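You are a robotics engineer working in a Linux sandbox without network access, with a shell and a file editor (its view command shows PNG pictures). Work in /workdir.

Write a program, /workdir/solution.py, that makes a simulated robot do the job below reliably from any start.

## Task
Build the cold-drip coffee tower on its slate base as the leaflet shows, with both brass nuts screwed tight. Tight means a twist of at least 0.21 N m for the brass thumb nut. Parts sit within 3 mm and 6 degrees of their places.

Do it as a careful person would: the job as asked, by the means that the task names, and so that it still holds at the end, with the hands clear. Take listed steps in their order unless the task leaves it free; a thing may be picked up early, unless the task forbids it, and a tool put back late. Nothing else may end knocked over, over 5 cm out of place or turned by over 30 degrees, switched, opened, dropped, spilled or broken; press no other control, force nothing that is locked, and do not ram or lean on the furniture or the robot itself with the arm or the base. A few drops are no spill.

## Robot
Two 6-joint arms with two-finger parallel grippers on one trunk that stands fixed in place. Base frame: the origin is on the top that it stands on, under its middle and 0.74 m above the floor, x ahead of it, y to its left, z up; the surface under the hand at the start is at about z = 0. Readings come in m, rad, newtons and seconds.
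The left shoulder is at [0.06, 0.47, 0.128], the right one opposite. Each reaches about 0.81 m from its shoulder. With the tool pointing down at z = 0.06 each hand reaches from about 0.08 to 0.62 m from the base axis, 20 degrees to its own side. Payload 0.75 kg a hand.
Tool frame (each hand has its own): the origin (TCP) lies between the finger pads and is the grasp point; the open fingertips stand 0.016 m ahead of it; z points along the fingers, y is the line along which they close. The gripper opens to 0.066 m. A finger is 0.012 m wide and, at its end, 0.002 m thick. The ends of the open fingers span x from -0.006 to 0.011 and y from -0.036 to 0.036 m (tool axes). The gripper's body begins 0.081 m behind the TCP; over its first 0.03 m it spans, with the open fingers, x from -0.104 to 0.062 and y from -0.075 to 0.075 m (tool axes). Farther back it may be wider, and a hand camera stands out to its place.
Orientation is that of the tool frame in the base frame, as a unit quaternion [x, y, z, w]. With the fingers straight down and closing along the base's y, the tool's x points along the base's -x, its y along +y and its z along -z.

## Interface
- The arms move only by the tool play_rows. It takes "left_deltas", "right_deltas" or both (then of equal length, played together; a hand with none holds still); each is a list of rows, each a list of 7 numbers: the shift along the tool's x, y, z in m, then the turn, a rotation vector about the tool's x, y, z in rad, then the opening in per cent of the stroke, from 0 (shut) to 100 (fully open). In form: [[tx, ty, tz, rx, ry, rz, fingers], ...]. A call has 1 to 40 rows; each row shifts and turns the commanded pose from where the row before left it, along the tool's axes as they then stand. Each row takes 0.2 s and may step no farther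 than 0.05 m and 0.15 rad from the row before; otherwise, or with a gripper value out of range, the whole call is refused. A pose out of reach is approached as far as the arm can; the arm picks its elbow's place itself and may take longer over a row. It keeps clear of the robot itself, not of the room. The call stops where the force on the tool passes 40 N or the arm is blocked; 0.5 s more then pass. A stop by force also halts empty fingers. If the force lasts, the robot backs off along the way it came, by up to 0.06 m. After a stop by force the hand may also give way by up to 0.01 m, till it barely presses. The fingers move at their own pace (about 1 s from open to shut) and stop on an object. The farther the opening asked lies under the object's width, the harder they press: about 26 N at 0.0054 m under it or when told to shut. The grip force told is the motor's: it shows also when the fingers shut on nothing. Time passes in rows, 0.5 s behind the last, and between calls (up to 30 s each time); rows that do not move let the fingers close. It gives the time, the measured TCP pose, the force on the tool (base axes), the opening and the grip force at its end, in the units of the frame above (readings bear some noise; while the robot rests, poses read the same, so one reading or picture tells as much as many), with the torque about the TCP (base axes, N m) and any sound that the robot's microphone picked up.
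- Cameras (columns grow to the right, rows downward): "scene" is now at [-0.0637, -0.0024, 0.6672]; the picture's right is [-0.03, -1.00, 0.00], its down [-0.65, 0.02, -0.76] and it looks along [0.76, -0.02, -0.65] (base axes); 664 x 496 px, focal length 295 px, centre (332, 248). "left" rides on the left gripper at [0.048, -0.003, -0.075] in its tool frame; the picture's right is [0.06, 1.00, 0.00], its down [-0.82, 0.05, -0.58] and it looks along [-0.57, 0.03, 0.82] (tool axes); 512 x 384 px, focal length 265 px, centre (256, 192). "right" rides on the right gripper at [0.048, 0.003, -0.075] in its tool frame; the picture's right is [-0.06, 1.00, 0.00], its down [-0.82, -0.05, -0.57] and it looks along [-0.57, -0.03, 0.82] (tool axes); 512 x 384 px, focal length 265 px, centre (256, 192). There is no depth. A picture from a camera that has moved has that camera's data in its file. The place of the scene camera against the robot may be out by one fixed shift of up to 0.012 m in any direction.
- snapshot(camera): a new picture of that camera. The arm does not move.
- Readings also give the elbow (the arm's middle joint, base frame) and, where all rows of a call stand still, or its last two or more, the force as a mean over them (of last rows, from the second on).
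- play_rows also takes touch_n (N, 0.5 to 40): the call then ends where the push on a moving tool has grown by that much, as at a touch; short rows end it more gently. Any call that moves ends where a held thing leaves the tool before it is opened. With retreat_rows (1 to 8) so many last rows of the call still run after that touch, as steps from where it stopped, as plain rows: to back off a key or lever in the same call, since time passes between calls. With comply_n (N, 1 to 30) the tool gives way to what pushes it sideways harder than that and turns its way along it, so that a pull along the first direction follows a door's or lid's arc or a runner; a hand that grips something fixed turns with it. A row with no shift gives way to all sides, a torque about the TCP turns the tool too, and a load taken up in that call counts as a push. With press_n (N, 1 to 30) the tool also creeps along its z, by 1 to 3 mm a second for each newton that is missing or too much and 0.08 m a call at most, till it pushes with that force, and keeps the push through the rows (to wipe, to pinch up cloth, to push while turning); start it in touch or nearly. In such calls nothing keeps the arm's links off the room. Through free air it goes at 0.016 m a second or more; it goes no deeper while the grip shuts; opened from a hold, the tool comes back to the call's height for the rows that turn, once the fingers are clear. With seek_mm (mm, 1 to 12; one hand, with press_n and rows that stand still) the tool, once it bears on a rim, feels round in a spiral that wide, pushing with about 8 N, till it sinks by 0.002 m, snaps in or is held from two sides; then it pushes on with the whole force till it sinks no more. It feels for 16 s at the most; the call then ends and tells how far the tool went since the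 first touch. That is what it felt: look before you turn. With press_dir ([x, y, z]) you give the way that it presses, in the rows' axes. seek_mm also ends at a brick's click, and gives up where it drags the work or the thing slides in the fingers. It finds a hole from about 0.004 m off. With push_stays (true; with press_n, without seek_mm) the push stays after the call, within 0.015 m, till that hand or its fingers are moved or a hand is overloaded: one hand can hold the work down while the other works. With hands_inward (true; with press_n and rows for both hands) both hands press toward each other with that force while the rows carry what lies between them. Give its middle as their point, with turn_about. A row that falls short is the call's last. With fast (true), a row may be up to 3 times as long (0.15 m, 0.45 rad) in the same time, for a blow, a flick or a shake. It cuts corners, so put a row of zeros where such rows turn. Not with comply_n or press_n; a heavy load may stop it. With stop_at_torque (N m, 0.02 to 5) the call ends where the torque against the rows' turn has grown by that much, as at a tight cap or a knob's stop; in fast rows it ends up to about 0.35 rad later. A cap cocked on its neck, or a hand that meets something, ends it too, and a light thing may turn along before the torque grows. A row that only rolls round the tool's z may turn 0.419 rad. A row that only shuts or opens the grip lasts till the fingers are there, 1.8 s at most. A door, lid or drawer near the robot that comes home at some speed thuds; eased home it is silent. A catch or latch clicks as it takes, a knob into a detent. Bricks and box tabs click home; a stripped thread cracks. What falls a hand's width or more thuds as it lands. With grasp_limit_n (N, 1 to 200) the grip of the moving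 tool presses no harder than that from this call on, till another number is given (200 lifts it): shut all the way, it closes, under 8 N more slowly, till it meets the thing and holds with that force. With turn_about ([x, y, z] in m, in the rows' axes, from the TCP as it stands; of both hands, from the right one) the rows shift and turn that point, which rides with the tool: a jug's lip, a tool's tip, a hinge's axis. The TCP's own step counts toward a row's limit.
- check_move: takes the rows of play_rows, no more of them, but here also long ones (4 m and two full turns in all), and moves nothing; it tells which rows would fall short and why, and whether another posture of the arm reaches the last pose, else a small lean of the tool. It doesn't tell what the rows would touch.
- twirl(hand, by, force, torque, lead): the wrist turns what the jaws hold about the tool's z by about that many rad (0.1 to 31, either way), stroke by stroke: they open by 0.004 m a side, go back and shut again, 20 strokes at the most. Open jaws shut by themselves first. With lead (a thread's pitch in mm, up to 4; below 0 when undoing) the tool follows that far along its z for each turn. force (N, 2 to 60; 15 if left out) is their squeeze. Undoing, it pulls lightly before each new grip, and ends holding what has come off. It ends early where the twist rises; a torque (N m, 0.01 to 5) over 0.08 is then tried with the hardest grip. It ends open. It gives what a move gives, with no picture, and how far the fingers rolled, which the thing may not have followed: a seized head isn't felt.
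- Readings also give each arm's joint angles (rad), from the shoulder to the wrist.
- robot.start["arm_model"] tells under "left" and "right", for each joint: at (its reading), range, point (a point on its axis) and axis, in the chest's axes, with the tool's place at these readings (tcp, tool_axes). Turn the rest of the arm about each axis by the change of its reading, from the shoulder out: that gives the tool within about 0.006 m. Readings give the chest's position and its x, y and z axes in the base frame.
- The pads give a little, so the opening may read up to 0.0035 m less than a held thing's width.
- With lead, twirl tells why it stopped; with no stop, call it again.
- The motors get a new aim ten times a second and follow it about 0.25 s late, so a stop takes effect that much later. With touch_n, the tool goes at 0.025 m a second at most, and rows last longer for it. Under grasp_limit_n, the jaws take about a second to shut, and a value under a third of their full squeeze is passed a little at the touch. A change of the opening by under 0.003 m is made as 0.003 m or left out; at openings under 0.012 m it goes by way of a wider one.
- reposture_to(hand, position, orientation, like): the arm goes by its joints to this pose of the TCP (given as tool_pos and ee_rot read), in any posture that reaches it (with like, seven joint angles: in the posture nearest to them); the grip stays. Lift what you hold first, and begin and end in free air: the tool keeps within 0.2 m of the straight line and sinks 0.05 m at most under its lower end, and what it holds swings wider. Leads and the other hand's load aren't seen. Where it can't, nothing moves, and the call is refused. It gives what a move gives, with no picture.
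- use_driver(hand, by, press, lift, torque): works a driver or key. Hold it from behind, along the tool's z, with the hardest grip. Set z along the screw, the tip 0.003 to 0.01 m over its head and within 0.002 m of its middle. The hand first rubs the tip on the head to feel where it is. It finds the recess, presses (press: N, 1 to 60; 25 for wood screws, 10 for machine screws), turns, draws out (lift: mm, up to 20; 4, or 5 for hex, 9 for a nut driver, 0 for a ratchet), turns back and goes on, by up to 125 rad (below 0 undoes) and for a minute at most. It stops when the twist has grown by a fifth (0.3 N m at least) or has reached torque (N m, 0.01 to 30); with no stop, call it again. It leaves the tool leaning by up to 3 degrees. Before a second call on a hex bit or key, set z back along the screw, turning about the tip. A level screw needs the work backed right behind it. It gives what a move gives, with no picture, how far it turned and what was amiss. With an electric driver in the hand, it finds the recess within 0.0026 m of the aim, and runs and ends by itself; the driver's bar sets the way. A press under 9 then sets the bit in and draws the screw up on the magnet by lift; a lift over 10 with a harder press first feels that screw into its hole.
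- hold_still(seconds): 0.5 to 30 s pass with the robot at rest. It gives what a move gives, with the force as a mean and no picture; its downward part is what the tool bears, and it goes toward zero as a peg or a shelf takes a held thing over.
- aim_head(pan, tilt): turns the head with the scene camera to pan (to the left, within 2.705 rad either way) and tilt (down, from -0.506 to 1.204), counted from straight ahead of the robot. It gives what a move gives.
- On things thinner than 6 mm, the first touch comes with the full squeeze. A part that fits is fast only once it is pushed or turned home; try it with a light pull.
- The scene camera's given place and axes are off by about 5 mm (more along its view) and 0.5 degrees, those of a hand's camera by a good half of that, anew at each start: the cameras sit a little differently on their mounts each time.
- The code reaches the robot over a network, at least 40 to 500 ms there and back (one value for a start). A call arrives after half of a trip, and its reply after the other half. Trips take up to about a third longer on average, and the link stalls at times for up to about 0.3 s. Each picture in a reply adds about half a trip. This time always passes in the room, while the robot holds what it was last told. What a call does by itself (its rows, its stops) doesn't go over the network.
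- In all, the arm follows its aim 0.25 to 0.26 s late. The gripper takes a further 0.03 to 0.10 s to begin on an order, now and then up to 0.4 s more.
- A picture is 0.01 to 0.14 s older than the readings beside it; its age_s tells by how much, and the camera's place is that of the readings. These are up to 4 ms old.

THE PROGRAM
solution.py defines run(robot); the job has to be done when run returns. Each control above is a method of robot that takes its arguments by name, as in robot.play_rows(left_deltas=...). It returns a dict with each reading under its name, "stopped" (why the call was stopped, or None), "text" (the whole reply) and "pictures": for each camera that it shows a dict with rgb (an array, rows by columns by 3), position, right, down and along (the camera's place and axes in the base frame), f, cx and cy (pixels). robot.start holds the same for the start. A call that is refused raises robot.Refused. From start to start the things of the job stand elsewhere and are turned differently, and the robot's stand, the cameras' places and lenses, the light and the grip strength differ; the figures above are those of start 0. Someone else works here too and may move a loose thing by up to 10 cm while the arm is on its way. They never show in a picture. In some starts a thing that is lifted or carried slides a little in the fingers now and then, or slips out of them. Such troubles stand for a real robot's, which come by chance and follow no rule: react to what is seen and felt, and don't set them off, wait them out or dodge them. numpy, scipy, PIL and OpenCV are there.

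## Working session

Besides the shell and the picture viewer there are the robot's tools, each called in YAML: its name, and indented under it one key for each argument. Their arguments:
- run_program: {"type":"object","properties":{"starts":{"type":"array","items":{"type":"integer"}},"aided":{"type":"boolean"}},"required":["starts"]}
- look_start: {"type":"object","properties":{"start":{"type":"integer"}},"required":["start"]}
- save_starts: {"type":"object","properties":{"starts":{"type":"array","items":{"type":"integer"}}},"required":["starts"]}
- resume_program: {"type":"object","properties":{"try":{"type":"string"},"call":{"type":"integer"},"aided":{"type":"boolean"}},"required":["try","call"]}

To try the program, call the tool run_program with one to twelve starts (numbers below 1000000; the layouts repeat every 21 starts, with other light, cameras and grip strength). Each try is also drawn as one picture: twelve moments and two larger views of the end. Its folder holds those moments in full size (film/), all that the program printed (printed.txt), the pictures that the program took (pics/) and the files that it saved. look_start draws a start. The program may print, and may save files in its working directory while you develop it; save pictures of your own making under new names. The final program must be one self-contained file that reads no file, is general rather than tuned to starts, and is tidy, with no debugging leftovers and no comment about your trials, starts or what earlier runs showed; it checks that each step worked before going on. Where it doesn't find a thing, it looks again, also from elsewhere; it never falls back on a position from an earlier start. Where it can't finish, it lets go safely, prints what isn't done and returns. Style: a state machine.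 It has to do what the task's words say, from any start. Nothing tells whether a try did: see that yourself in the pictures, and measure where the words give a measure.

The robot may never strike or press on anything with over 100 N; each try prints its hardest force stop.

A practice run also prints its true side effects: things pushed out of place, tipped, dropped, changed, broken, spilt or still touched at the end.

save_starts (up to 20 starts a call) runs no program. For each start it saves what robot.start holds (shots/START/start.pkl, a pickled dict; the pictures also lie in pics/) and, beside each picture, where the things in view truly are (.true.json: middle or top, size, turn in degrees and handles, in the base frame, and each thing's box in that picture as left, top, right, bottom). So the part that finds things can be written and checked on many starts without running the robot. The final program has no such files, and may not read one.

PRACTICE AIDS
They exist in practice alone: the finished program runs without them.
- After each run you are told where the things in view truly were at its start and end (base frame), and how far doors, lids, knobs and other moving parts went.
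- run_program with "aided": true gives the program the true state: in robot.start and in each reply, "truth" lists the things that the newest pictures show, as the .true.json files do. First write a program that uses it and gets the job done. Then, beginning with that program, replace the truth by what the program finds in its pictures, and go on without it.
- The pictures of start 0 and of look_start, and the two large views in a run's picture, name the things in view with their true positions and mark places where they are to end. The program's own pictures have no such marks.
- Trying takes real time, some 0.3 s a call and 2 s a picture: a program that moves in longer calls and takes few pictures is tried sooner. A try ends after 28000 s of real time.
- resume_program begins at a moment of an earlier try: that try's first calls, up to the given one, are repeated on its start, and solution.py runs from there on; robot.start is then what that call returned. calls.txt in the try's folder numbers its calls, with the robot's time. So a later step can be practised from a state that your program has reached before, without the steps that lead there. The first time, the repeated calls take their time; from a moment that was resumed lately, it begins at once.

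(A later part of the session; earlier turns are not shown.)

```bash
cd /workdir && cat src/30* src/35*
```

```text
# ---------------------------------------------------------------- edges in pictures

# Colours as log(red / green), log(blue / green) and log(green): their means and standard deviations.
PALETTE = {"table": ((0.25, -0.28, 4.82), (0.07, 0.08, 0.28)), "birch": ((0.13, -0.21, 5.05), (0.05, 0.07, 0.25)),
           "shade": ((0.2, -0.3, 4.1), (0.08, 0.12, 0.5)), "slate": ((0.03, -0.03, 4.6), (0.05, 0.06, 0.35)),
           "cherry": ((0.45, -0.24, 4.55), (0.09, 0.07, 0.35)), "amber": ((0.38, -0.57, 4.56), (0.08, 0.11, 0.22)),
           "china": ((0.03, -0.07, 5.32), (0.045, 0.055, 0.13)), "glass": ((-0.01, -0.08, 5.0), (0.05, 0.06, 0.18)),
           "steel": ((0.07, -0.09, 4.5), (0.06, 0.08, 0.5)), "black": ((0.06, -0.05, 4.1), (0.06, 0.07, 0.4)),
           "brass": ((0.32, -0.7, 4.4), (0.12, 0.2, 0.55)), "blue": ((-0.2, 0.12, 4.7), (0.09, 0.08, 0.22))}


class View:
    """One picture, prepared for finding edges. Solids are given to it in the camera's frame."""
    TONES = np.array([[0.33, 0.34, 0.33], [1.3, -1.3, 0], [0.55, 0.55, -1.1]], np.float32)
    CLEAR_EDGE = 0.025

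    def __init__(self, picture, camera):
        self.rgb, self.camera, self.screens = picture["rgb"], camera, []
        self.focal = picture["f"]
        self.centre = np.array([picture["cx"], picture["cy"]]) - 0.5
        self.size = np.array(self.rgb.shape[1::-1])
        smooth = cv2.GaussianBlur(self.rgb.astype(np.float32), (0, 0), 0.7)
        self.light = cv2.GaussianBlur(smooth.mean(2), (0, 0), 4) + 25
        self.slopes = [cv2.Sobel(smooth @ self.TONES.T, cv2.CV_32F, dx, 1 - dx, scale=1 / 8) for dx in (1, 0)]

    def project(self, points):
        return points[..., :2] / np.maximum(points[..., 2:], 1e-3) * self.focal + self.centre

    def ray(self, pixels):
        flat = (np.asarray(pixels, float) - self.centre) / self.focal
        return unit(np.concatenate([flat, np.ones_like(flat[..., :1])], axis=-1))

    def contains(self, points, border=3):
        pixels = self.project(points)
        return (points[:, 2] > 0.015) & (pixels > border).all(1) & (pixels < self.size - 1 - border).all(1)

    @staticmethod
    def squareness(gx, gy, nx, ny, strictness=0.7):
        across = np.sqrt(np.square(gx * nx + gy * ny).sum(2))
        along = np.sqrt(np.square(gx * ny - gy * nx).sum(2))
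        return np.maximum(across - strictness * along, 0)

    def edge_strength(self, pixels, normals):
        """How clearly an edge runs square to the normals at these pixels (samples by places)."""
        grid = pixels.astype(np.float32)
        gx, gy = (cv2.remap(slope, grid, None, cv2.INTER_LINEAR) for slope in self.slopes)
        nx, ny = (normals[:, k, None, None].astype(np.float32) for k in (0, 1))
        light = cv2.remap(self.light, grid, None, cv2.INTER_LINEAR, borderMode=cv2.BORDER_REPLICATE)
        return self.squareness(gx, gy, nx, ny) / light.mean(1, keepdims=True)

    @cached_property
    def tints(self):
        """For each pixel, how likely each colour of the palette is beside the likeliest."""
        red, green, blue = np.log(cv2.GaussianBlur(self.rgb.astype(np.float32), (0, 0), 0.7) + 10).transpose(2, 0, 1)
        shades = np.dstack([red - green, blue - green, green])
        odds = np.dstack([(1 + np.square((shades - mean) / doubt).sum(2) / 8) ** -5.5 / np.prod(doubt)
                          for mean, doubt in np.float32(list(PALETTE.values()))])
        return np.float16(cv2.GaussianBlur(odds / np.maximum(odds.max(2, keepdims=True), 1), (0, 0), 1.5))

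    def tint_at(self, points, colours):
        cols, rows = np.round(self.project(points)).astype(int).T
        return self.tints[rows, cols][:, [name in colours.split() for name in PALETTE]].max(1).astype(float)

    @cached_property
    def edge_maps(self):
        """For eight directions of the normal, how clear an edge lies near each pixel."""
        maps = []
        for angle in np.arange(8, dtype=np.float32) * np.float32(np.pi / 8):
            strength = np.square(self.squareness(*self.slopes, np.cos(angle), np.sin(angle), 1.8) / self.light)
            clear = strength / (cv2.dilate(strength, np.ones((3, 3))) + self.CLEAR_EDGE ** 2)
            maps.append((cv2.GaussianBlur(cv2.dilate(clear, np.ones((3, 3))), (0, 0), 0.9) * 255).astype(np.uint8))
        return np.pad(maps, ((0, 0), (SLIDE_LIMIT, SLIDE_LIMIT), (SLIDE_LIMIT, SLIDE_LIMIT)))

    def best_slide(self, pixels, normals, lengths, reach):
        """The shift, up to reach pixels, that lays most of these edge samples on edges, and that share."""
        reach = int(min(reach, SLIDE_LIMIT))
        corners = np.round(np.clip(pixels, 0, self.size - 1)).astype(int) + SLIDE_LIMIT - reach
        side = 2 * reach + 1
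        scores = np.zeros((side, side), np.float32)
        for (col, row), direction, length in zip(corners, eighths(normals), lengths.astype(np.float32)):
            scores += self.edge_maps[direction, row:row + side, col:col + side] * length
        span = np.square(np.arange(-reach, reach + 1) / reach)
        scores = (scores + 1) * (1 - 0.05 * np.add.outer(span, span))
        row, col = np.unravel_index(scores.argmax(), scores.shape)
        return np.array([col, row]) - reach, scores[row, col] / 255 / (lengths.sum() + 10)


SLIDE_LIMIT = 48


def eighths(normals):
    return np.round(np.arctan2(normals[:, 1], normals[:, 0]) / (np.pi / 8)).astype(int) % 8


def unhidden(points, screens):
    """Indices of the points (camera's frame) that none of the screens (solid, pose) stands before."""
    keep = np.arange(len(points))
    for solid, pose in screens:
        back = inverse(pose)
        keep = keep[~solid.hides(carry(back, points[keep]), back[:3, 3], solid.halo)]
    return keep


class Trace:
    """The edges of a solid that show in a view."""

    def __init__(self, view, solid, pose, screens=()):
        self.view = view
        eye = inverse(pose)[:3, 3]
        edges, border = solid.outline(eye)
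        points = carry(pose, edges[:, :3])
        keep = np.flatnonzero(view.contains(points))
        keep = keep[~solid.hides(edges[keep, :3], eye)]
        keep = keep[unhidden(points[keep], screens)]
        self.edges, self.border = edges[keep], border[keep]
        self.place(pose)

    def place(self, pose):
        self.points = carry(pose, self.edges[:, :3])
        self.pixels = self.view.project(self.points)
        reach = self.edges[:, 3:6] @ pose[:3, :3].T * self.edges[:, 12:]
        run = self.view.project(self.points + reach) - self.pixels
        self.lengths = np.minimum(np.linalg.norm(run, axis=1), 8) * np.where(self.border, 1, 0.6)
        self.normals = unit(run)[:, ::-1] * (1, -1)

    def peaks(self, reach):
        """Offsets and weights of the edges found along each sample's normal."""
        steps = np.arange(-reach - 1, reach + 2, dtype=float)
        if not len(self.edges):
            return np.zeros((0, len(steps) - 2)), np.zeros((0, len(steps) - 2))
        places = self.pixels[:, None] + self.normals[:, None] * steps[:, None]
        strength = self.view.edge_strength(places, self.normals)
        before, here, after = strength[:, :-2], strength[:, 1:-1], strength[:, 2:]
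        peak = (here > before) & (here >= after)
        offsets = steps[1:-1] + np.where(peak, 0.5 * (after - before) / (2 * here - before - after + 1e-9), 0)
        return offsets, peak * here ** 2 / (here ** 2 + View.CLEAR_EDGE ** 2)

    def met_at(self, shifts):
        """For each shift in the camera's frame, about how much of the traced length then lies on edges."""
        ways = eighths(self.normals)
        every = np.bincount(ways, minlength=8) // 14 + 1
        some = np.concatenate([np.flatnonzero(ways == way)[::every[way]] for way in range(8)])
        pixels = self.view.project(np.float32(self.points[some]) + np.float32(shifts[:, None]))
        cols, rows = (np.clip(pixels, -1, self.view.size) + SLIDE_LIMIT + 0.5).astype(int).transpose(2, 0, 1)
        return self.view.edge_maps[ways[some], rows, cols] @ (self.lengths * every[ways])[some] / 255

    def gearing(self):
        """Pixels along the normal for each unit of shift and turn in the camera's frame."""
        depth = self.points[:, 2:]
        push = np.column_stack([self.normals, -(self.normals * self.points[:, :2] / depth).sum(1)])
        push *= self.view.focal / depth
        return np.hstack([push, np.cross(self.points, push)])

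    @property
    def length(self):
        return float(self.lengths.sum())

    @cached_property
    def support(self):
        """The share of the traced length that has an edge on it."""
        offsets, weights = self.peaks(2)
        found = (weights * np.exp(-0.5 * (offsets / 1.1) ** 2)).max(1, initial=0)
        return float(found @ self.lengths / (self.length + 5))


# ---------------------------------------------------------------- the scene: a Kalman filter over a tree of frames

def spread(shift, tilt):
    """Standard deviations of six unknowns from millimetres and degrees (one value or three each)."""
    return np.r_[np.ones(3) * shift * MM, np.ones(3) * tilt * DEG]


def adjoint(axes, origin):
    """Takes a shift and a turn about origin, given in these axes, to a twist about the outer origin."""
    matrix = np.zeros((6, 6))
    matrix[:3, :3] = matrix[3:, 3:] = axes
    matrix[:3, 3:] = np.cross(origin, axes.T).T
    return matrix


class Body:
    """A frame that hangs on a parent. With a slot, six unknowns shift and turn it in the parent's axes."""

    def __init__(self, parent=None, local=None, solid=None):
        self.parent, self.solid, self.slot = parent, solid, None
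        self.local = np.eye(4) if local is None else local

    @property
    def outer(self):
        return np.eye(4) if self.parent is None else self.parent.pose

    @property
    def pose(self):
        return self.outer @ self.local

    @property
    def centre(self):
        return carry(self.pose, self.solid.centre)

    def lineage(self):
        return [self] + (self.parent.lineage() if self.parent else [])

    def twists(self):
        return adjoint(self.outer[:3, :3], self.pose[:3, 3])

    def correct(self, step):
        self.local = nudged(self.local, step)


class Linkage(Body):
    """An arm's joints. Its unknowns (local) are what the true angles have over the read ones."""

    def __init__(self, parent):
        super().__init__(parent, np.zeros(6))
        self.angles = np.zeros(6)

    def frames(self, angles):
        outer = self.outer
        return [outer @ link for link in link_frames(angles + self.local)]

    @property
    def pose(self):
        return self.frames(self.angles)[-1]

    def twists(self):
        return joint_twists(self.frames(self.angles))

    def correct(self, step):
        self.local = self.local + step


class Scene:
    """All bodies with unknowns and their joint covariance; pictures pull them into place."""
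    SHARP = 0.7

    def __init__(self):
        self.bodies = []
        self.covariance = np.zeros((0, 0))

    def add(self, body, doubt):
        body.slot = np.arange(6) + len(self.covariance)
        self.bodies.append(body)
        self.covariance = np.pad(self.covariance, (0, 6))
        self.loosen(body, doubt)
        return body

    def loosen(self, body, doubt):
        self.covariance[body.slot, body.slot] += np.square(doubt)

    def put(self, body, parent, pose, doubt):
        """Hangs a body on a parent at this pose and forgets what was known about it."""
        body.parent = parent
        body.local = inverse(body.outer) @ pose
        self.covariance[body.slot] = 0
        self.covariance[:, body.slot] = 0
        self.loosen(body, doubt)

    def memory(self):
        return [(body.parent, body.local) for body in self.bodies], self.covariance.copy()

    def recall(self, memory):
        for body, (parent, local) in zip(self.bodies, memory[0]):
            body.parent, body.local = parent, local
        self.covariance = memory[1].copy()

    @staticmethod
    def traces(views, bodies, others=()):
        """For each view and body, the edges that show past the view's screens and all the other bodies."""
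        poses = {body: body.pose for body in (*bodies, *others)}
        found = {}
        for view in views:
            back = inverse(view.camera.pose)
            placed = {body: back @ pose for body, pose in poses.items()}
            centres = np.array([carry(pose, body.solid.centre) for body, pose in placed.items()])
            ranges, radii = np.linalg.norm(centres, axis=1), np.array([body.solid.radius for body in placed])
            widths = np.where(radii < ranges, np.arcsin(np.minimum(radii / ranges, 1)), np.pi)
            for k, body in enumerate(bodies):
                apart = np.arccos(np.clip(unit(centres) @ unit(centres[k]), -1, 1))
                before = (apart < widths + widths[k]) & (ranges - radii < ranges[k] + radii[k])
                screens = [(other.solid, pose) for (other, pose), near in zip(placed.items(), before)
                           if near and other is not body]
                found[view, body] = Trace(view, body.solid, placed[body], view.screens + screens)
        return found

    def gearing(self, traces):
        """The unknowns that move the traces, and the pixels that each moves each sample by."""
        chains = {(view, body): [(link, 1) for link in body.lineage()] + [(link, -1) for link in view.camera.lineage()]
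                  for view, body in traces}
        used = {link for chain in chains.values() for link, _ in chain}
        twists = {link: link.twists() for link in self.bodies if link in used}
        backs = {view: inverse(view.camera.pose) for view in {view for view, _ in traces}}
        rows = []
        for (view, body), trace in traces.items():
            motion = np.zeros((6, len(self.covariance)))
            for link, sign in chains[view, body]:
                if link in twists:
                    motion[:, link.slot] += sign * twists[link]
            rows.append(trace.gearing() @ (adjoint(backs[view][:3, :3], backs[view][:3, 3]) @ motion))
        active = np.concatenate([link.slot for link in twists])
        return active, np.vstack(rows)[:, active]

    def correct(self, step):
        for body in self.bodies:
            if step[body.slot].any():
                body.correct(step[body.slot])

    def fit(self, views, bodies, others=(), slide=0, rolls=(0,), reaches=(7, 4, 2)):
        """Lays the bodies' edges on the pictures' and returns the traces.

        With slide, each picture is first searched that many pixels round, at these rolls.
        """
        total = np.zeros(len(self.covariance))
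        for reach in (0,) * bool(slide) + tuple(reaches):
            traces = self.traces(views, bodies, others)
            active, gearing = self.gearing(traces)
            prior = self.covariance[np.ix_(active, active)]
            lengths = np.concatenate([trace.lengths for trace in traces.values()])
            if reach:
                offsets, weights = map(np.vstack, zip(*(trace.peaks(reach + 2) for trace in traces.values())))
                doubt = np.sqrt(((gearing @ prior) * gearing).sum(1).clip(0) + self.SHARP ** 2)
                blurs = [np.minimum(doubt, blur) for blur in np.geomspace(reach / 2, max(reach / 5, self.SHARP), 5)]
            else:
                offsets, weights, blurs = self.slid(views, traces, slide, rolls)[:, None], 1.0, [lengths * 0 + 3]
            change = np.zeros(len(active))
            for blur in blurs:
                miss = (offsets - (gearing @ change)[:, None]) / blur[:, None] * bool(reach)
                belief = weights * np.exp(-0.5 * miss ** 2)
                sure = belief.sum(1)
                targets = (belief * offsets).sum(1) / (sure + 1e-9) + gearing @ total[active]
                weighted = gearing.T * (sure / (sure + 0.2) * lengths / 10 / blur ** 2)
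                information = weighted @ gearing
                system = np.eye(len(active)) + information @ prior
                pull = np.linalg.solve(system, weighted @ targets)
                change = prior @ pull - total[active]
            step = self.covariance[:, active] @ pull - total
            self.correct(step)
            total += step
        gained = self.covariance[:, active] @ np.linalg.solve(system, information) @ self.covariance[active]
        self.covariance -= (gained + gained.T) / 2
        for (view, body), trace in traces.items():
            trace.place(inverse(view.camera.pose) @ body.pose)
        return traces

    @staticmethod
    def slid(views, traces, reach, rolls):
        """Each sample's move along its normal under the best roll and shift of its whole picture."""
        moves = []
        for view in views:
            own = [trace for (seen_in, _), trace in traces.items() if seen_in is view]
            pixels, normals = np.vstack([t.pixels for t in own]), np.vstack([t.normals for t in own])
            lengths = np.concatenate([t.lengths for t in own])
            middle = lengths @ pixels / (lengths.sum() + 1e-9)
            options = []
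            for roll in rolls:
                spin = rot_z(roll * DEG)[:2, :2]
                rolled = (pixels - middle) @ spin + middle
                shift, score = view.best_slide(rolled, normals @ spin, lengths, reach)
                options.append((score, ((rolled + shift - pixels) * normals).sum(1)))
            moves.append(max(options, key=lambda option: option[0])[1])
        return np.concatenate(moves)
```

```bash
cd /workdir && cat src/40* src/50*
```

```text
# ---------------------------------------------------------------- one arm

class Setback(Exception):
    """A step did not go as planned."""


def camera_pose(picture):
    left, _, right = np.linalg.svd(np.column_stack([picture["right"], picture["down"], picture["along"]]))
    return frame(picture["position"], left @ right)


class Arm:
    """Moves one hand in true coordinates. The scene learns how these differ from the readings.

    Friction leaves each joint short of its aim, so the aim leads by that much in the way the joint moves.
    Every row also trembles a little, which eases the friction: many short rows land best.
    """
    DRAG = np.array([2.5, 14.0, 8.0, 3.5, 3.5, 3.5]) / 1000
    TREMBLE = spread(0.5, 0.12)
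    EASE = np.array([4.0, 0.6, 4.0, 8.0, 8.0, 8.0]) / 1000

    def __init__(self, robot, side, scene):
        self.robot, self.side, self.scene = robot, side, scene
        self.shoulder = scene.add(Body(None, frame(SHOULDERS[side])), spread(5, (0.4, 0.4, 0)))
        self.joints = scene.add(Linkage(self.shoulder), np.array([1.0, 0.6, 0.6, 3.5, 2.5, 3.5]) * DEG)
        self.tool = scene.add(Body(self.joints, solid=GRIPPER), spread(0, 0))
        self.fingers = {side: Body(self.tool, solid=solid) for side, solid in FINGERS.items()}
        self.read(robot.start)
        mount = inverse(self.pose) @ camera_pose(robot.start["pictures"][side])
        self.camera = scene.add(Body(self.tool, mount), spread(2.5, 0.25))
        self.grasp = scene.add(Body(self.tool, frame(PAD)), spread(0, 0))
        self.load = None
        self.aim = self.goal = self.angles
        self.aim_doubt = 2.0
        self.opening = FULL_OPEN

    def read(self, reply):
        self.reply = reply
        angles = np.delete(reply[self.side + "_joint angles"], 2) * JOINT_SIGNS[self.side]
        frames = link_frames(angles)
        point = frames[-1][:3, 3]
        gearing = jacobian(frames, point)[:3]
        miss = reply[self.side + "_tool_pos"] - SHOULDERS[self.side] - point
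        self.joints.angles = angles + gearing.T @ np.linalg.solve(gearing @ gearing.T + 0.01 * np.eye(3), miss)
        self.width, self.twist = reply[self.side + "_gripper_width"], reply[self.side + "_wrist_torque"][2]
        for side, body in self.fingers.items():
            body.local = frame((0, side * self.width / 2, 0))

    @property
    def angles(self):
        return self.joints.angles

    @property
    def pose(self):
        return self.tool.pose

    def limbs(self):
        return [self.tool, *self.fingers.values(), Body(None, self.joints.frames(self.angles)[2], FOREARM_HULL)]

    def solve(self, pose, spare=-0.03):
        """The joint readings that go with a true tool pose, or None without that much room to the limits."""
        angles = joint_angles(inverse(self.shoulder.local) @ pose @ inverse(self.tool.local))
        if angles is None:
            return None
        angles = angles - self.joints.local
        return angles if (angles > JOINT_LOW + spare).all() and (angles < JOINT_HIGH - spare).all() else None

    def straight(self, start, end, step):
        """Joint readings along a straight line, without its start; None where it leaves the arm's reach."""
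        change = step_between(start, end)
        count = max(1, int(np.ceil(max(norm(change[:3]), 0.2 * norm(change[3:])) / step)))
        path = [self.solve(nudged(start, change * (k + 1) / count)) for k in range(count)]
        return None if any(angles is None for angles in path) else path

    def play(self, rows, **options):
        """Plays rows and tells whether they all ran."""
        for first in range(0, len(rows), 40):
            self.read(self.robot.play_rows(**{self.side + "_deltas": rows[first:first + 40]}, **options))
            if self.reply["stopped"] or "out of reach" in self.reply["text"]:
                return False
        return True

    def rows_between(self, start, end):
        before, after = link_frames(start)[-1], link_frames(end)[-1]
        change = inverse(before) @ after
        shift, spin = change[:3, 3], turn_vector(change[:3, :3])
        if norm(shift) > 0.048 or norm(spin) > 0.145:
            middle = (start + end) / 2
            return self.rows_between(start, middle) + self.rows_between(middle, end)
        return [[*map(float, shift), *map(float, spin), float(100 * self.opening / FULL_OPEN)]]

    def command(self, aims, **options):
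        """Takes the aim through these joint angles and lets the arm come to rest. False tells of a stop on torque."""
        aims = [self.aim, *aims, aims[-1]]
        done = self.play([row for pair in zip(aims, aims[1:]) for row in self.rows_between(*pair)], **options)
        self.aim = aims[-1] if done else self.angles
        if self.load and self.width < EMPTY:
            raise Setback(f"the {self.load.kind.name} has slipped out of the hand")
        if not done and "torque" not in str(self.reply["stopped"]):
            raise Setback(f"the {self.side} arm fell short: {self.reply['stopped'] or 'out of reach'}")
        return done

    def lead(self, angles, change):
        frames = link_frames(angles)
        tremble = np.linalg.norm(np.linalg.pinv(jacobian(frames, frames[-1][:3, 3])) * self.TREMBLE, axis=1)
        return np.sign(change) * np.maximum(0, self.DRAG - 0.42 * tremble * np.log1p(tremble / (np.abs(change) + 1e-9)))

    def follow(self, path, free=True, **options):
        """Goes through joint readings, a row each, and slows down at the end."""
        path = [self.angles, *path]
        while stride(path[-2], path[-1]) > 3 * MM:
            path.insert(-1, (path[-2] + path[-1]) / 2)
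        self.goal = path[-1]
        self.aim_doubt = min(2.0, self.aim_doubt + 0.1 + stride(self.angles, self.goal) / (70 * MM))
        done = self.command([end + self.lead(end, end - start) for start, end in zip(path, path[1:])], **options)
        if done and free:
            self.learn()
        return done

    def learn(self):
        """Puts a share of the last move's miss down to the aim lying elsewhere than thought."""
        self.aim_doubt /= 1 + self.aim_doubt
        self.aim = self.aim + self.aim_doubt * (self.angles - self.goal)

    def glide(self, pose, step=8 * MM):
        path = self.straight(self.pose, pose, step)
        if path is None:
            raise Setback("a straight move leaves the arm's reach")
        self.follow(path)

    def trace(self, poses, **options):
        """Takes the tool through these poses while it works on something."""
        path = [self.solve(pose) for pose in poses]
        if any(angles is None for angles in path):
            raise Setback("a path leaves the arm's reach")
        return self.follow(path, free=False, **options)

    def miss(self, pose, tip):
        """The step that would bring a point in the tool's frame to where it lies with the tool at that pose."""
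        return step_between(self.pose @ frame(tip), pose @ frame(tip))

    def nudge(self, pose, tip, free=True):
        """One small move toward a pose. It spares the shoulder, which has most friction."""
        gearing = jacobian(self.joints.frames(self.angles), carry(self.pose, tip))
        eased = gearing.T * np.square(self.EASE)[:, None]
        change = eased @ np.linalg.solve(gearing @ eased + np.diag(spread(0.1, 0.15) ** 2), self.miss(pose, tip))
        self.follow(np.linspace(self.angles, self.angles + change, 9)[1:], free)

    def settle(self, pose, tip=(0, 0, 0), within=0.7 * MM):
        for _ in range(5):
            miss = self.miss(pose, tip)
            if norm(miss[:2]) < within and abs(miss[2]) < within + 0.6 * MM and norm(miss[3:]) < 1.2 * DEG:
                break
            self.nudge(pose, tip)

    def grip(self, opening):
        """Moves the jaws, after taking any push off the arm."""
        if (np.abs(self.aim - self.angles) > self.DRAG)[1:3].any():
            self.command([self.angles])
        self.opening = min(opening, FULL_OPEN)
        self.command([self.aim] * 2)

    def view(self):
        """A new picture. The hand's small stray from its calibration is unknown again."""
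        reply = self.robot.snapshot(camera=self.side)
        self.scene.put(self.tool, self.joints, self.joints.pose, spread(0.35, 0.08))
        return View(reply["pictures"][self.side], self.camera)


# ---------------------------------------------------------------- the bench: what stands where, and looking

def polar(side, bearing, radius, height, lean, roll):
    """A tool pose given from a shoulder, angles in degrees."""
    point = SHOULDERS[side] * (1, 1, 0) + compass(bearing * DEG) * radius + UP * height
    return frame(point, tool_axes(bearing * DEG, lean * DEG, roll * DEG))


PARKED = {"left": (40, 0.3, 0.32, 0, 0), "right": (-40, 0.3, 0.32, 0, 0)}
SURVEY = {"left": [(-25, 0.5, 0.29, 40, 160), (-40, 0.56, 0.29, 55, 160), (-10, 0.26, 0.29, 55, 160),
                   (10, 0.34, 0.29, 10, 90), (10, 0.26, 0.29, 10, 90), (-10, 0.26, 0.29, -10, 0)],
          "right": [(25, 0.46, 0.29, 40, -160), (0, 0.42, 0.29, 10, -90), (-10, 0.26, 0.29, 10, -90),
                    (30, 0.34, 0.31, 0, 0)]}
REGIONS = [(0.5, 0.25), (0.55, 0), (0.5, -0.3), (0.4, 0.45), (0.25, 0.3), (0.35, 0), (0.25, -0.35)]


class Bench:
    """The robot and the things: those whose places are known, those built into the tower and those lost from sight."""

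    def __init__(self, robot):
        self.robot, self.scene = robot, Scene()
        self.arms = [Arm(robot, side, self.scene) for side in SHOULDERS]
        self.things, self.built, self.lost = [], [], []
        self.losses = Counter()
        self.head = self.base = None

    def add(self, thing, doubt):
        self.things.append(self.scene.add(thing, doubt))

    def lose(self, thing):
        self.scene.put(thing, None, thing.pose, spread(0, 0))
        self.things.remove(thing)
        self.lost.append(thing)
        self.losses[thing.kind] += 1

    def besides(self, *some):
        return [thing for thing in self.things if thing not in some]

    def loose(self, kind):
        return [thing for thing in self.besides(*self.built) if thing.kind is kind]

    def missing(self):
        return list((Counter(step.kind for step in STEPS) - Counter(thing.kind for thing in self.things)).elements())

    def landmarks(self):
        return [thing for thing in self.besides(*(arm.load for arm in self.arms))
                if thing in self.built or not thing.kind.round and thing.kind.name != "leaflet"]

    def other(self, arm):
        return self.arms[arm is self.arms[0]]

    def room(self, arm):
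        load = arm.load and (arm.load.solid, inverse(arm.pose) @ arm.load.pose)
        return Room(arm, self.besides(arm.load) + self.other(arm).limbs(), max(arm.width, arm.opening), load)

    def park(self, arm):
        pose = polar(arm.side, *PARKED[arm.side])
        if norm(step_between(arm.pose, pose)[:3]) > 50 * MM:
            arm.follow(self.room(arm).route(arm.solve(pose)))

    def travel(self, arm, pose):
        """Parks the other arm and brings this one to a pose, its jaws open unless it has a load."""
        goal = arm.solve(pose)
        if goal is None:
            raise Setback("a pose is out of the arm's reach")
        self.park(self.other(arm))
        arm.opening = 0 if arm.load else FULL_OPEN
        arm.follow(self.room(arm).route(goal))

    def fit(self, arm, view, bodies, **options):
        others = [body for body in (*self.things, *arm.fingers.values()) if body not in bodies]
        return {body: trace for (_, body), trace in self.scene.fit([view], bodies, others, **options).items()}

    def register(self, arm, view, unsure=None):
        """Ties the hand's place to the landmarks, but for one that may have moved."""
        self.fit(arm, view, [thing for thing in self.landmarks() if thing is not unsure] + list(arm.fingers.values()))

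    def frozen(self, view):
        """A copy of the view with its camera and the arms fixed where they stand now."""
        limbs = [limb for arm in self.arms for limb in arm.limbs() if limb is not view.camera.parent]
        view = copy(view)
        view.camera = Body(None, view.camera.pose)
        view.screens = [(limb.solid, inverse(view.camera.pose) @ limb.pose) for limb in limbs]
        return view

    def audit(self, view):
        """Gives up for lost what should show plainly in a view and does not."""
        view = self.frozen(view)
        for thing in self.besides(*self.built, *(arm.load for arm in self.arms)):
            search = Search([view], self.besides(thing))
            skin = carry(thing.pose, thing.solid.skin(6 * MM))
            upper = skin[skin[:, 2] > thing.centre[2]]
            if thing.kind.holds and len(search.sights(view, upper)[0]) > 0.6 * len(upper):
                if search.judged(thing)[0] < 0.25 / (1 + self.losses[thing.kind] / 2):
                    self.lose(thing)
        if self.lost:
            raise Setback(f"the {self.lost[0].kind.name} is not where it was")

    def overview(self):
        if not self.head:
            self.robot.aim_head(pan=0.12, tilt=0.85)
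        picture = self.robot.snapshot(camera="scene")["pictures"]["scene"]
        self.head = self.head or self.scene.add(Body(None, camera_pose(picture)), spread(12, 0.6))
        return View(picture, self.head)

    def survey(self):
        """Finds the big things from the head, calibrates the arms on them and returns the views."""
        self.things = [Search([self.overview()], []).sweep(KINDS["leaflet"])[1]]
        for arm in self.arms:
            self.park(arm)
            self.scene.loosen(arm.shoulder, spread((12, 12, 0), 0))
        self.things, view = [], self.overview()
        for name in GROUNDS:
            share, thing = Search([view], self.things).sweep(KINDS[name])
            self.add(thing, spread((6, 6, 0), (0, 0, 1.5)) * (name != "base"))
        leaflet, base = self.things[:2]
        self.scene.fit([view], self.things)
        views = [self.calibrate(arm, count, leaflet) for arm in self.arms for count in range(len(SURVEY[arm.side]))]
        view.camera, self.base = Body(None, self.head.pose), base
        return [view, *views]

    def calibrate(self, arm, count, leaflet):
        self.travel(arm, polar(arm.side, *SURVEY[arm.side][count]))
        view = arm.view()
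        self.fit(arm, view, list(arm.fingers.values()), slide=20 * (count == 0), reaches=(10, 6, 4, 2))
        self.fit(arm, view, self.landmarks(), slide=(45, 12, 8)[min(count, 2)],
                 rolls=(0,) if count else range(-12, 13, 2), reaches=(12, 7, 4, 2))
        self.fit(arm, view, [leaflet])
        return self.frozen(view)

    def look_at(self, point, distance, count):
        """Views of a point from that many sides."""
        rooms = {arm: Room(arm, self.things + self.lost, FULL_OPEN) for arm in self.arms if not arm.load}
        visits = [visit for arm, room in rooms.items() for visit in viewpoints(arm, point, distance, room)]
        around = [thing for thing in self.things if not thing.covers(point)]
        views = []

        def dullness(visit):
            eye = carry(visit.pose, visit.arm.camera.local[:3, 3])
            alike = sum(np.exp(-(angle_between(eye - point, view.camera.pose[:3, 3] - point) / 0.7) ** 2) for view in views)
            hidden = not len(unhidden(point[None] - eye, [(thing.solid, shifted(thing.pose, -eye)) for thing in around]))
            return (4 * (angle_between(eye - point, UP) - 40 * DEG) ** 2 + 4 * alike + 5 * hidden
                    + stride(visit.arm.angles, visit.path[0]))

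        for _ in range(count):
            visit = cheapest(visits, extra=dullness)
            if visit:
                self.travel(visit.arm, visit.pose)
                view = visit.arm.view()
                self.register(visit.arm, view)
                views.append(self.frozen(view))
        return views

    def spot(self, views, thorough):
        """Adds the missing parts that show in these views, the doubtful and the toppled ones after a closer look."""
        for merit, thing in best(Search(views, self.things).parts(self.missing(), thorough), len(STEPS)):
            toppled = thing.kind.round and thing.pose[2, 2] < 0.95
            if Search.FAINT < merit and (merit < Search.SURE or toppled):
                close = Search(self.look_at(thing.centre, 0.24, 2), self.things)
                merit, thing = close.examine(thing.kind, thing.centre, thing.yaw, thorough)
            if merit > Search.LIKELY:
                self.add(thing, thing.kind.doubt(2))

    def recover_base(self):
        for arm in self.arms:
            self.park(arm)
        _, found = Search([self.frozen(self.overview())], self.besides(*self.built)).sweep(self.base.kind)
        self.scene.put(self.base, None, found.pose, self.base.kind.doubt(4))
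        self.lost.remove(self.base)
        self.things.append(self.base)
        self.look_at(self.base.centre, 0.35, 2)

    def recover_part(self, part):
        """Looks for a lost part where it was, and on the table round there."""
        views = self.look_at(part.centre, 0.27, 3)
        self.lost.remove(part)
        merit, found = Search(views, self.things).near(part)
        if merit > Search.LIKELY:
            self.add(found, part.kind.doubt(1.5))
        elif part.centre[2] > 0.08:
            views += self.look_at(part.centre * (1, 1, 0.1), 0.35, 3)
        self.spot(views + [self.frozen(self.overview())], False)

    def hunt(self, kind):
        """Looks over the table, region by region, till no part of a kind is missing."""
        for x, y in REGIONS:
            if kind in self.missing():
                views = self.look_at(np.array([x, y, 0.02]), 0.35, 3) + [self.frozen(self.overview())]
                self.spot(views, False)
                self.spot(views, True)
```

```bash
cd /workdir && cat src/45*
```

```text
# ---------------------------------------------------------------- planning

LOOK_BACK = 70 * MM
HOVER = 7 * MM
LIFT = 50 * MM


def backed(pose, distance=LOOK_BACK):
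    return pose @ frame((0, 0, -distance))


def strain(angles):
    """Grows as the wrist or the elbow comes straight and as joints near their limits."""
    spare = np.minimum(angles - JOINT_LOW, JOINT_HIGH - angles)
    return float(np.exp(-spare / (0.1, 0.05, 0.17, 0.3, 0.2, 0.1)) @ (1, 1, 6, 1, 1, 1) + 0.1 * angles[3] ** 2)


class Room:
    """How much room an arm, with its jaws that far open and perhaps a load, has among some things."""
    FAR = 30 * MM
    FOREARM_RADII = np.array([44, 44, 42, 30, 28, 28, 30, 42, 44, 44, 44, 44]) * MM

    def __init__(self, arm, things, opening, load=None):
        self.arm = arm
        self.things = [(thing.solid, inverse(thing.pose)) for thing in things]
        self.centres = np.array([thing.centre for thing in things])
        self.radii = np.array([thing.solid.radius for thing in things])
        groups = [(GRIPPER.skin(13 * MM), 7 * MM)]
        for side, solid in FINGERS.items():
            tips, roots = solid.skin(3 * MM), solid.skin(8 * MM)
            groups += [(points + (0, side * opening / 2, 0), margin) for points, margin in
                       ((tips[tips[:, 2] > -10 * MM], 0), (roots[roots[:, 2] < -10 * MM], 2 * MM))]
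        if load:
            groups.append((carry(load[1], load[0].skin(7 * MM)), 0))
        self.points = np.vstack([points for points, _ in groups])
        self.margins = np.concatenate([np.full(len(points), margin) for points, margin in groups] + [self.FOREARM_RADII])

    def gaps(self, angles):
        """The gap to the table and to each thing."""
        frames = self.arm.joints.frames(angles)
        points = np.vstack([carry(frames[5], self.points), np.linspace(frames[2][:3, 3], frames[3][:3, 3], 12)])
        near = cdist(self.centres, points) - self.margins < self.radii[:, None] + self.FAR
        return np.array([(points[:, 2] - self.margins).min()]
                        + [(solid.distance(carry(back, points[close])) - self.margins[close]).min()
                           for (solid, back), close in zip(self.things, near) if close.any()])

    def crowding(self, angles):
        gaps = self.gaps(angles)
        return 3 * np.exp(-gaps / (3 * MM)).sum() + 0.3 * np.exp(-gaps / (10 * MM)).sum() if gaps.min() > -2 * MM else np.inf

    def route(self, goal):
        """Joint readings from here to the goal: up by the shoulder as little as will do, over and down."""
        start = self.arm.angles
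        ends = [(angles, min(self.gaps(angles).min(), self.FAR)) for angles in (start, goal)]
        raises = (0, 0.1, 0.2, 0.35, 0.5, 0.75)

        @cache
        def leg(a, b, roomy):
            path = np.linspace(a, b, int(stride(np.array(a), b) / (12 * MM)) + 2)[1:]
            for angles in path[np.argsort(np.arange(len(path)) % 5)]:
                needed = min(roomy, *(min(gap, 0.6 * gap) - 1 * MM + 0.1 * stride(angles, end) for end, gap in ends))
                if self.gaps(angles).min() < needed:
                    return None
            return [*path[:-1][1::2], path[-1]]

        def raised(angles, by):
            return tuple(np.maximum(angles - (0, by, 0, 0, 0, 0), np.minimum(angles, JOINT_LOW)))

        for roomy in (25 * MM, 12 * MM, 3 * MM):
            for first, last in sorted(product(raises, raises), key=sum):
                stops = [tuple(start), raised(start, first), raised(goal, last), tuple(goal)]
                legs = [(a, b, roomy) for a, b in zip(stops, stops[1:]) if a != b]
                if all(leg(*ends_of_leg) for ends_of_leg in legs[::2] + legs[1::2]):
                    return [angles for ends_of_leg in legs for angles in leg(*ends_of_leg)] or [goal]
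        raise Setback("no free way for the arm")


class Visit:
    """A tool pose with the stages (pose, room) on the way to it and from it."""

    def __init__(self, arm, hold, pose, stages):
        self.arm, self.hold, self.pose, self.stages = arm, hold, pose, stages
        self.path = list(takewhile(lambda angles: angles is not None, (arm.solve(pose, 0) for pose, _ in stages)))
        smooth = len(self.path) == len(stages) and np.ptp(self.path, axis=0).max() < 1.5
        self.strain = max(map(strain, self.path)) if smooth else np.inf

    @cached_property
    def cost(self):
        return self.strain + max(room().crowding(angles) for angles, (_, room) in zip(self.path, self.stages))

    def swinging(self, angles):
        """Grows with the wrist's roll on the way from these joint angles, which tips the load over."""
        change = angles - self.path[0]
        return 0.12 * (change[3] * np.cos(self.path[0][4]) + change[5]) ** 2


def cheapest(visits, limit=np.inf, extra=lambda visit: 0.0):
    best = None
    for visit in sorted(visits, key=lambda visit: visit.strain):
        if visit.strain < limit and visit.strain + extra(visit) < limit and visit.cost + extra(visit) < limit:
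            best, limit = visit, visit.cost + extra(visit)
    return best


def viewpoints(arm, point, distance, room):
    """Visits that have a point at that distance before the hand's camera, clear of the fingers."""
    aim = frame(-arm.camera.local[:3, 3] - distance * np.array([-0.32, 0, 0.95]))
    for bearing, lean, roll in product(range(0, 360, 20), range(-15, 110, 15), (0, 90, 155, -155, -90)):
        pose = frame(point, tool_axes(bearing * DEG, lean * DEG, roll * DEG)) @ aim
        if pose[2, 3] > 0.12:
            yield Visit(arm, None, pose, [(pose, lambda: room)])


class Place(Thing):
    """Where a part is to go, how far it sinks in there and what more will then stand round it."""

    def __init__(self, kind, pose, sink, around=()):
        super().__init__(kind, pose)
        self.sink, self.around, self.puttings = sink, list(around), {}


class Seat(Place):
    """A step's place on the tower. It follows the base, and the parts that take it where these have strayed."""

    def __init__(self, base, step, built):
        super().__init__(step.kind, step.local, step.kind.sink)
        self.parent, self.takers = base, [(built[k], inverse(STEPS[k].local) @ step.local) for k in step.under]

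    @property
    def pose(self):
        ideal = self.outer @ self.local
        stray = sum((part.pose @ local - ideal)[:3, 3] / len(self.takers) for part, local in self.takers) * np.array([1, 1, 0])
        return shifted(ideal, unit(stray) * max(0.0, norm(stray) - 0.4 * MM))

    def has(self, part, depths=(0.0, 0.0)):
        """Whether the part sits here, or between two depths under here."""
        miss = part.centre - self.centre
        miss[2] += np.clip(-miss[2], *depths)
        askew = 0 if self.kind.round else wrap(heading(part.pose[:, 0]) - heading(self.pose[:, 0]), 2 * np.pi / self.kind.folds)
        return norm(miss) < 3 * MM and max(angle_between(part.pose[:3, 2], UP), abs(askew)) < 6 * DEG


@dataclass
class Way:
    cost: float = 16.0
    part: Thing = None
    taking: Visit = None
    place: Place = None
    puts: int = 0


def clearings(things):
    """Level spots on the table or on a board, the roomiest and handiest first."""
    cell = 10 * MM
    xs, ys = np.arange(0.16, 0.68, cell), np.arange(-0.5, 0.5, cell)
    tops = np.pad(np.zeros((len(xs) - 2, len(ys) - 2)), 1, constant_values=1)
    for thing in things:
        points = carry(thing.pose, thing.solid.skin(8 * MM))
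        cells = np.clip(np.round((points[:, :2] - (xs[0], ys[0])) / cell), 0, np.array(tops.shape) - 1).astype(int)
        np.maximum.at(tops, tuple(cells.T), points[:, 2])
    level = (cv2.morphologyEx(tops, cv2.MORPH_GRADIENT, np.ones((2, 2))) < 3 * MM) & (tops < 12 * MM)
    room = cv2.distanceTransform(level.astype(np.uint8), cv2.DIST_L2, 5) * cell
    reach = cdist(lattice(xs, ys), np.array(list(SHOULDERS.values()))[:, :2]).min(1).reshape(tops.shape)
    worth = (room > 30 * MM) * (1 + np.minimum(room, 70 * MM) - 0.1 * np.abs(reach - 0.42))
    while worth.any():
        x, y = np.unravel_index(worth.argmax(), worth.shape)
        yield np.array([xs[x], ys[y], tops[x, y]])
        cv2.circle(worth, (int(y), int(x)), 9, 0, -1)


class Planner:
    """Finds ways to take a part and to put it somewhere. It shuns tool poses like those that have failed."""

    def __init__(self, arms, part, things, shunned=()):
        self.arms, self.part, self.kind, self.shunned = arms, part, part.kind, shunned
        self.others = [thing for thing in things if thing is not part]
        self.known_takings = {}

    def rooms(self, arm, hold, around, *more):
        """Makers of the room with open jaws, among more things, and of the room with the part in the hand."""
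        return (cache(lambda: Room(arm, [*around, *more], hold.opening)),
                cache(lambda: Room(arm, around, hold.width, (self.kind.solid, inverse(hold.local)))))

    def visit(self, arm, hold, pose, stages):
        visit = Visit(arm, hold, pose, stages)
        visit.strain += 2.5 * sum(norm(step_between(pose, failed) / spread(25, 22)) < 1 for failed in self.shunned)
        return visit

    def takings(self, arm, hold, part):
        if (arm, hold, part) not in self.known_takings:
            empty, laden = self.rooms(arm, hold, self.others, part)
            poses = [part.pose @ turned_by @ hold.local for turned_by in self.kind.turns]
            visits = [self.visit(arm, hold, pose, [(pose, empty), (backed(pose, 20 * MM), empty), (backed(pose), empty),
                                                   (shifted(pose, UP * LIFT), laden)])
                      for pose in poses if pose[2, 2] < 0.1 and abs(pose[2, 1]) < 0.45]
            self.known_takings[arm, hold, part] = [visit for visit in visits if visit.strain < Way.cost]
        return self.known_takings[arm, hold, part]

    def puttings(self, arm, hold, place):
        if (arm, hold) not in place.puttings:
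            empty, laden = self.rooms(arm, hold, self.others + place.around)
            poses = [place.pose @ turned_by @ hold.local for turned_by in self.kind.turns]
            hovers = [shifted(pose, UP * (place.sink + HOVER)) for pose in poses]
            visits = [self.visit(arm, hold, pose, [(hover, laden), (pose, empty), (backed(hover), laden),
                                                   (backed(pose), empty), (shifted(pose, UP * place.sink / 2), empty)])
                      for pose, hover in zip(poses, hovers) if pose[2, 2] < 0.3 and abs(pose[2, 1]) < 0.3]
            place.puttings[arm, hold] = [visit for visit in visits if visit.strain < Way.cost]
        return place.puttings[arm, hold]

    def transfer(self, part, place, limit=Way.cost):
        """The best way to bring the part, as it lies there, to a place; one without a taking if none is under the limit."""
        way = Way(limit)
        for hold, arm in product(sorted(self.kind.holds, key=lambda hold: hold.cost), self.arms):
            takings = self.takings(arm, hold, part) if hold.cost < way.cost else []
            easiest = cheapest(takings, way.cost - hold.cost)
            for side in (1, -1) if easiest else ():
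                putting = cheapest([visit for visit in self.puttings(arm, hold, place) if side * visit.path[0][5] > 0],
                                   way.cost - hold.cost - easiest.cost)
                taking = putting and cheapest(takings, way.cost - hold.cost - putting.cost,
                                              lambda visit: putting.swinging(visit.path[0]))
                if taking:
                    way = Way(hold.cost + taking.cost + putting.cost + putting.swinging(taking.path[0]), part, taking, place)
        return way

    def rests(self, away=0.0):
        """Places at least that far off where the part could be set down, with what speaks against each."""
        kind = self.kind
        attitudes = [(0.0, rot_z(k * 45 * DEG) @ kind.rest) for k in range(1 if kind.round else 2 * kind.folds)]
        if kind.name in ("dripper", "globe"):
            attitudes = []
        if kind.name in ("carafe", "beaker", "sieve", "nut", "dripper", "globe"):
            attitudes += [(2.0 * bool(attitudes), rot_z(k * 45 * DEG) @ rot_y(90 * DEG)) for k in range(8)]
        for spot in islice((spot for spot in clearings(self.others) if norm(spot - self.part.centre) > away), 14):
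            for cost, axes in attitudes:
                rest = Place(kind, shifted(kind.solid.standing(spot, axes), UP * spot[2]), 8 * MM)
                if clearance(Thing(kind, shifted(rest.pose, UP * 5 * MM)), self.others) > 3 * MM:
                    yield cost, rest

    def relay(self, place, away=0.0):
        """The best way to set the part down so that it can be brought to its place from there, with the cost of both."""
        way = Way(2 * Way.cost)
        for cost, rest in self.rests(away):
            first = self.transfer(self.part, rest, min(Way.cost, way.cost - cost - 1.5))
            if first.taking:
                first.cost += cost + self.transfer(rest, place, min(Way.cost, way.cost - cost - first.cost)).cost
                way = first if first.cost < way.cost - 1e-6 else way
        return way


def clearance(thing, others):
    points = carry(thing.pose, thing.solid.skin(8 * MM))
    return min(other.solid.distance(carry(inverse(other.pose), points)).min() for other in others)


def spun(pose, centre, angle):
    return frame(centre, rot_z(angle)) @ frame(-centre) @ pose


def steady_run(room, poses):
    """For each of a row of tool poses, whether the arm can work well there and go on smoothly to the next."""
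    path = [room.arm.solve(pose, 0.05) for pose in poses]
    return [a is not None and b is not None and np.abs(a - b).max() < 0.35 and a[2] > 0.87 and strain(a) < 2
            and room.crowding(a) < 3 for a, b in zip(path, path[1:] + path[-1:])]


def leading(flags):
    return len(list(takewhile(bool, flags)))


def best_stroke(arms, nut, things):
    """The angle and the first visit of the widest sweep in which an arm can turn a nut that sits there."""
    found, step = [(0.0, None)], 6 * DEG
    for arm, hold in product(arms, NUT_HOLDS):
        room = Room(arm, things, hold.opening)
        poses = [frame(nut, rot_z(-k * step)) @ hold.local for k in range(-30, 30)]
        fine = steady_run(room, poses)
        for first in np.flatnonzero(fine):
            visit = Visit(arm, hold, poses[first], [(backed(poses[first], back * MM), lambda room=room: room)
                                                    for back in (0, 25, 70)])
            found.append((min(leading(fine[first + 1:]) * step, 140 * DEG), visit))
    return next(pair for pair in best(found, len(found)) if not pair[1] or pair[1].cost < 6)


def best_haul(arms, base, site, others):
    """The taking and the tool's poses for the longest leg of dragging the base toward a site, or None."""
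    shift, yaw = site[:3, 3] - base.pose[:3, 3], wrap(heading(site[:, 0]) - base.yaw, np.pi)
    found = []
    for spin, (late, later) in product((yaw, yaw - np.copysign(np.pi, yaw)), ((1, 1), (1, 3), (3, 1))):
        course = [nudged(base.pose, np.r_[shift * share ** late, UP * spin * share ** later])
                  for share in np.linspace(0, 1, 12 + int(abs(spin) / (4 * DEG)) * later)]
        gap = min(clearance(Thing(base.kind, pose), others) for pose in course[2::2])
        for arm, hold, turned_by in product(arms, base.kind.holds, base.kind.turns) if gap > 3 * MM else ():
            poses = [pose @ turned_by @ hold.local for pose in course]
            room = cache(lambda arm=arm, hold=hold: Room(arm, others, hold.opening))
            taking = Visit(arm, hold, poses[0], [(poses[0], room), (backed(poses[0]), room)])
            if taking.strain < 3 and taking.cost < 5:
                count = 2 * leading(steady_run(room(), poses[::2]))
                worth = 20 * min(count / len(poses), 1) - 3 * abs(spin) - taking.cost - 10 * np.exp(-gap / (6 * MM))
                found += [(worth, (taking, poses[:count]))] * (count > len(poses) / 4)
    return best(found)[0][1] if found else None


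def best_sites(arms, base, others):
    """Poses for the base at which the arms can build the tower, the easiest first."""
    planners, left = [], list(others)
    for step in STEPS:
        part = next((thing for thing in left if thing.kind is step.kind), None)
        left = [thing for thing in left if thing is not part]
        planners.append(part and Planner(arms, part, left))

    def cost(site, numbers):
        tower, total = [Thing(base.kind, site)] + [Thing(step.kind, site @ step.local) for step in STEPS], 0
        for number in numbers:
            planner, part, built = planners[number], tower[number + 1], tower[:number + 1]
            if part.kind.name == "nut":
                total += 4 / (0.2 + best_stroke(arms, part.pose[:3, 3] - UP * NUT_TRAVEL / 2, left + built)[0])
            elif planner:
                total += planner.transfer(planner.part, Place(part.kind, part.pose, part.kind.sink, built), 12).cost
        return total

    sites = [frame(base.pose[:3, 3], rot_z(45 * DEG + wrap(base.yaw - 45 * DEG, np.pi)))]
    for x, yaw in product((0.41, 0.43, 0.45, 0.47, 0.5), (20, 30, 60, 68, 76, 85)):
        row = [frame((x, y, 0), rot_z(yaw * DEG)) for y in np.arange(-0.15, 0.16, 0.015)]
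        sites.append(max(row, key=lambda site: min(clearance(Thing(base.kind, site), others), 0.025) - 0.15 * abs(site[1, 3])))
    gaps = [clearance(Thing(base.kind, site), others) for site in sites]
    ranked = [(2 * (site is sites[0]) - 8 * np.exp(-gap / (8 * MM)), site) for site, gap in zip(sites, gaps) if gap > 5 * MM]
    for numbers, kept in (((0, 1, 4, 8), 12), ((9, 10), 6), ((2, 3), 6)):
        ranked = best([(worth - cost(site, numbers), site) for worth, site in ranked], kept)
    return [site for _, site in ranked] + sites[:1]
```

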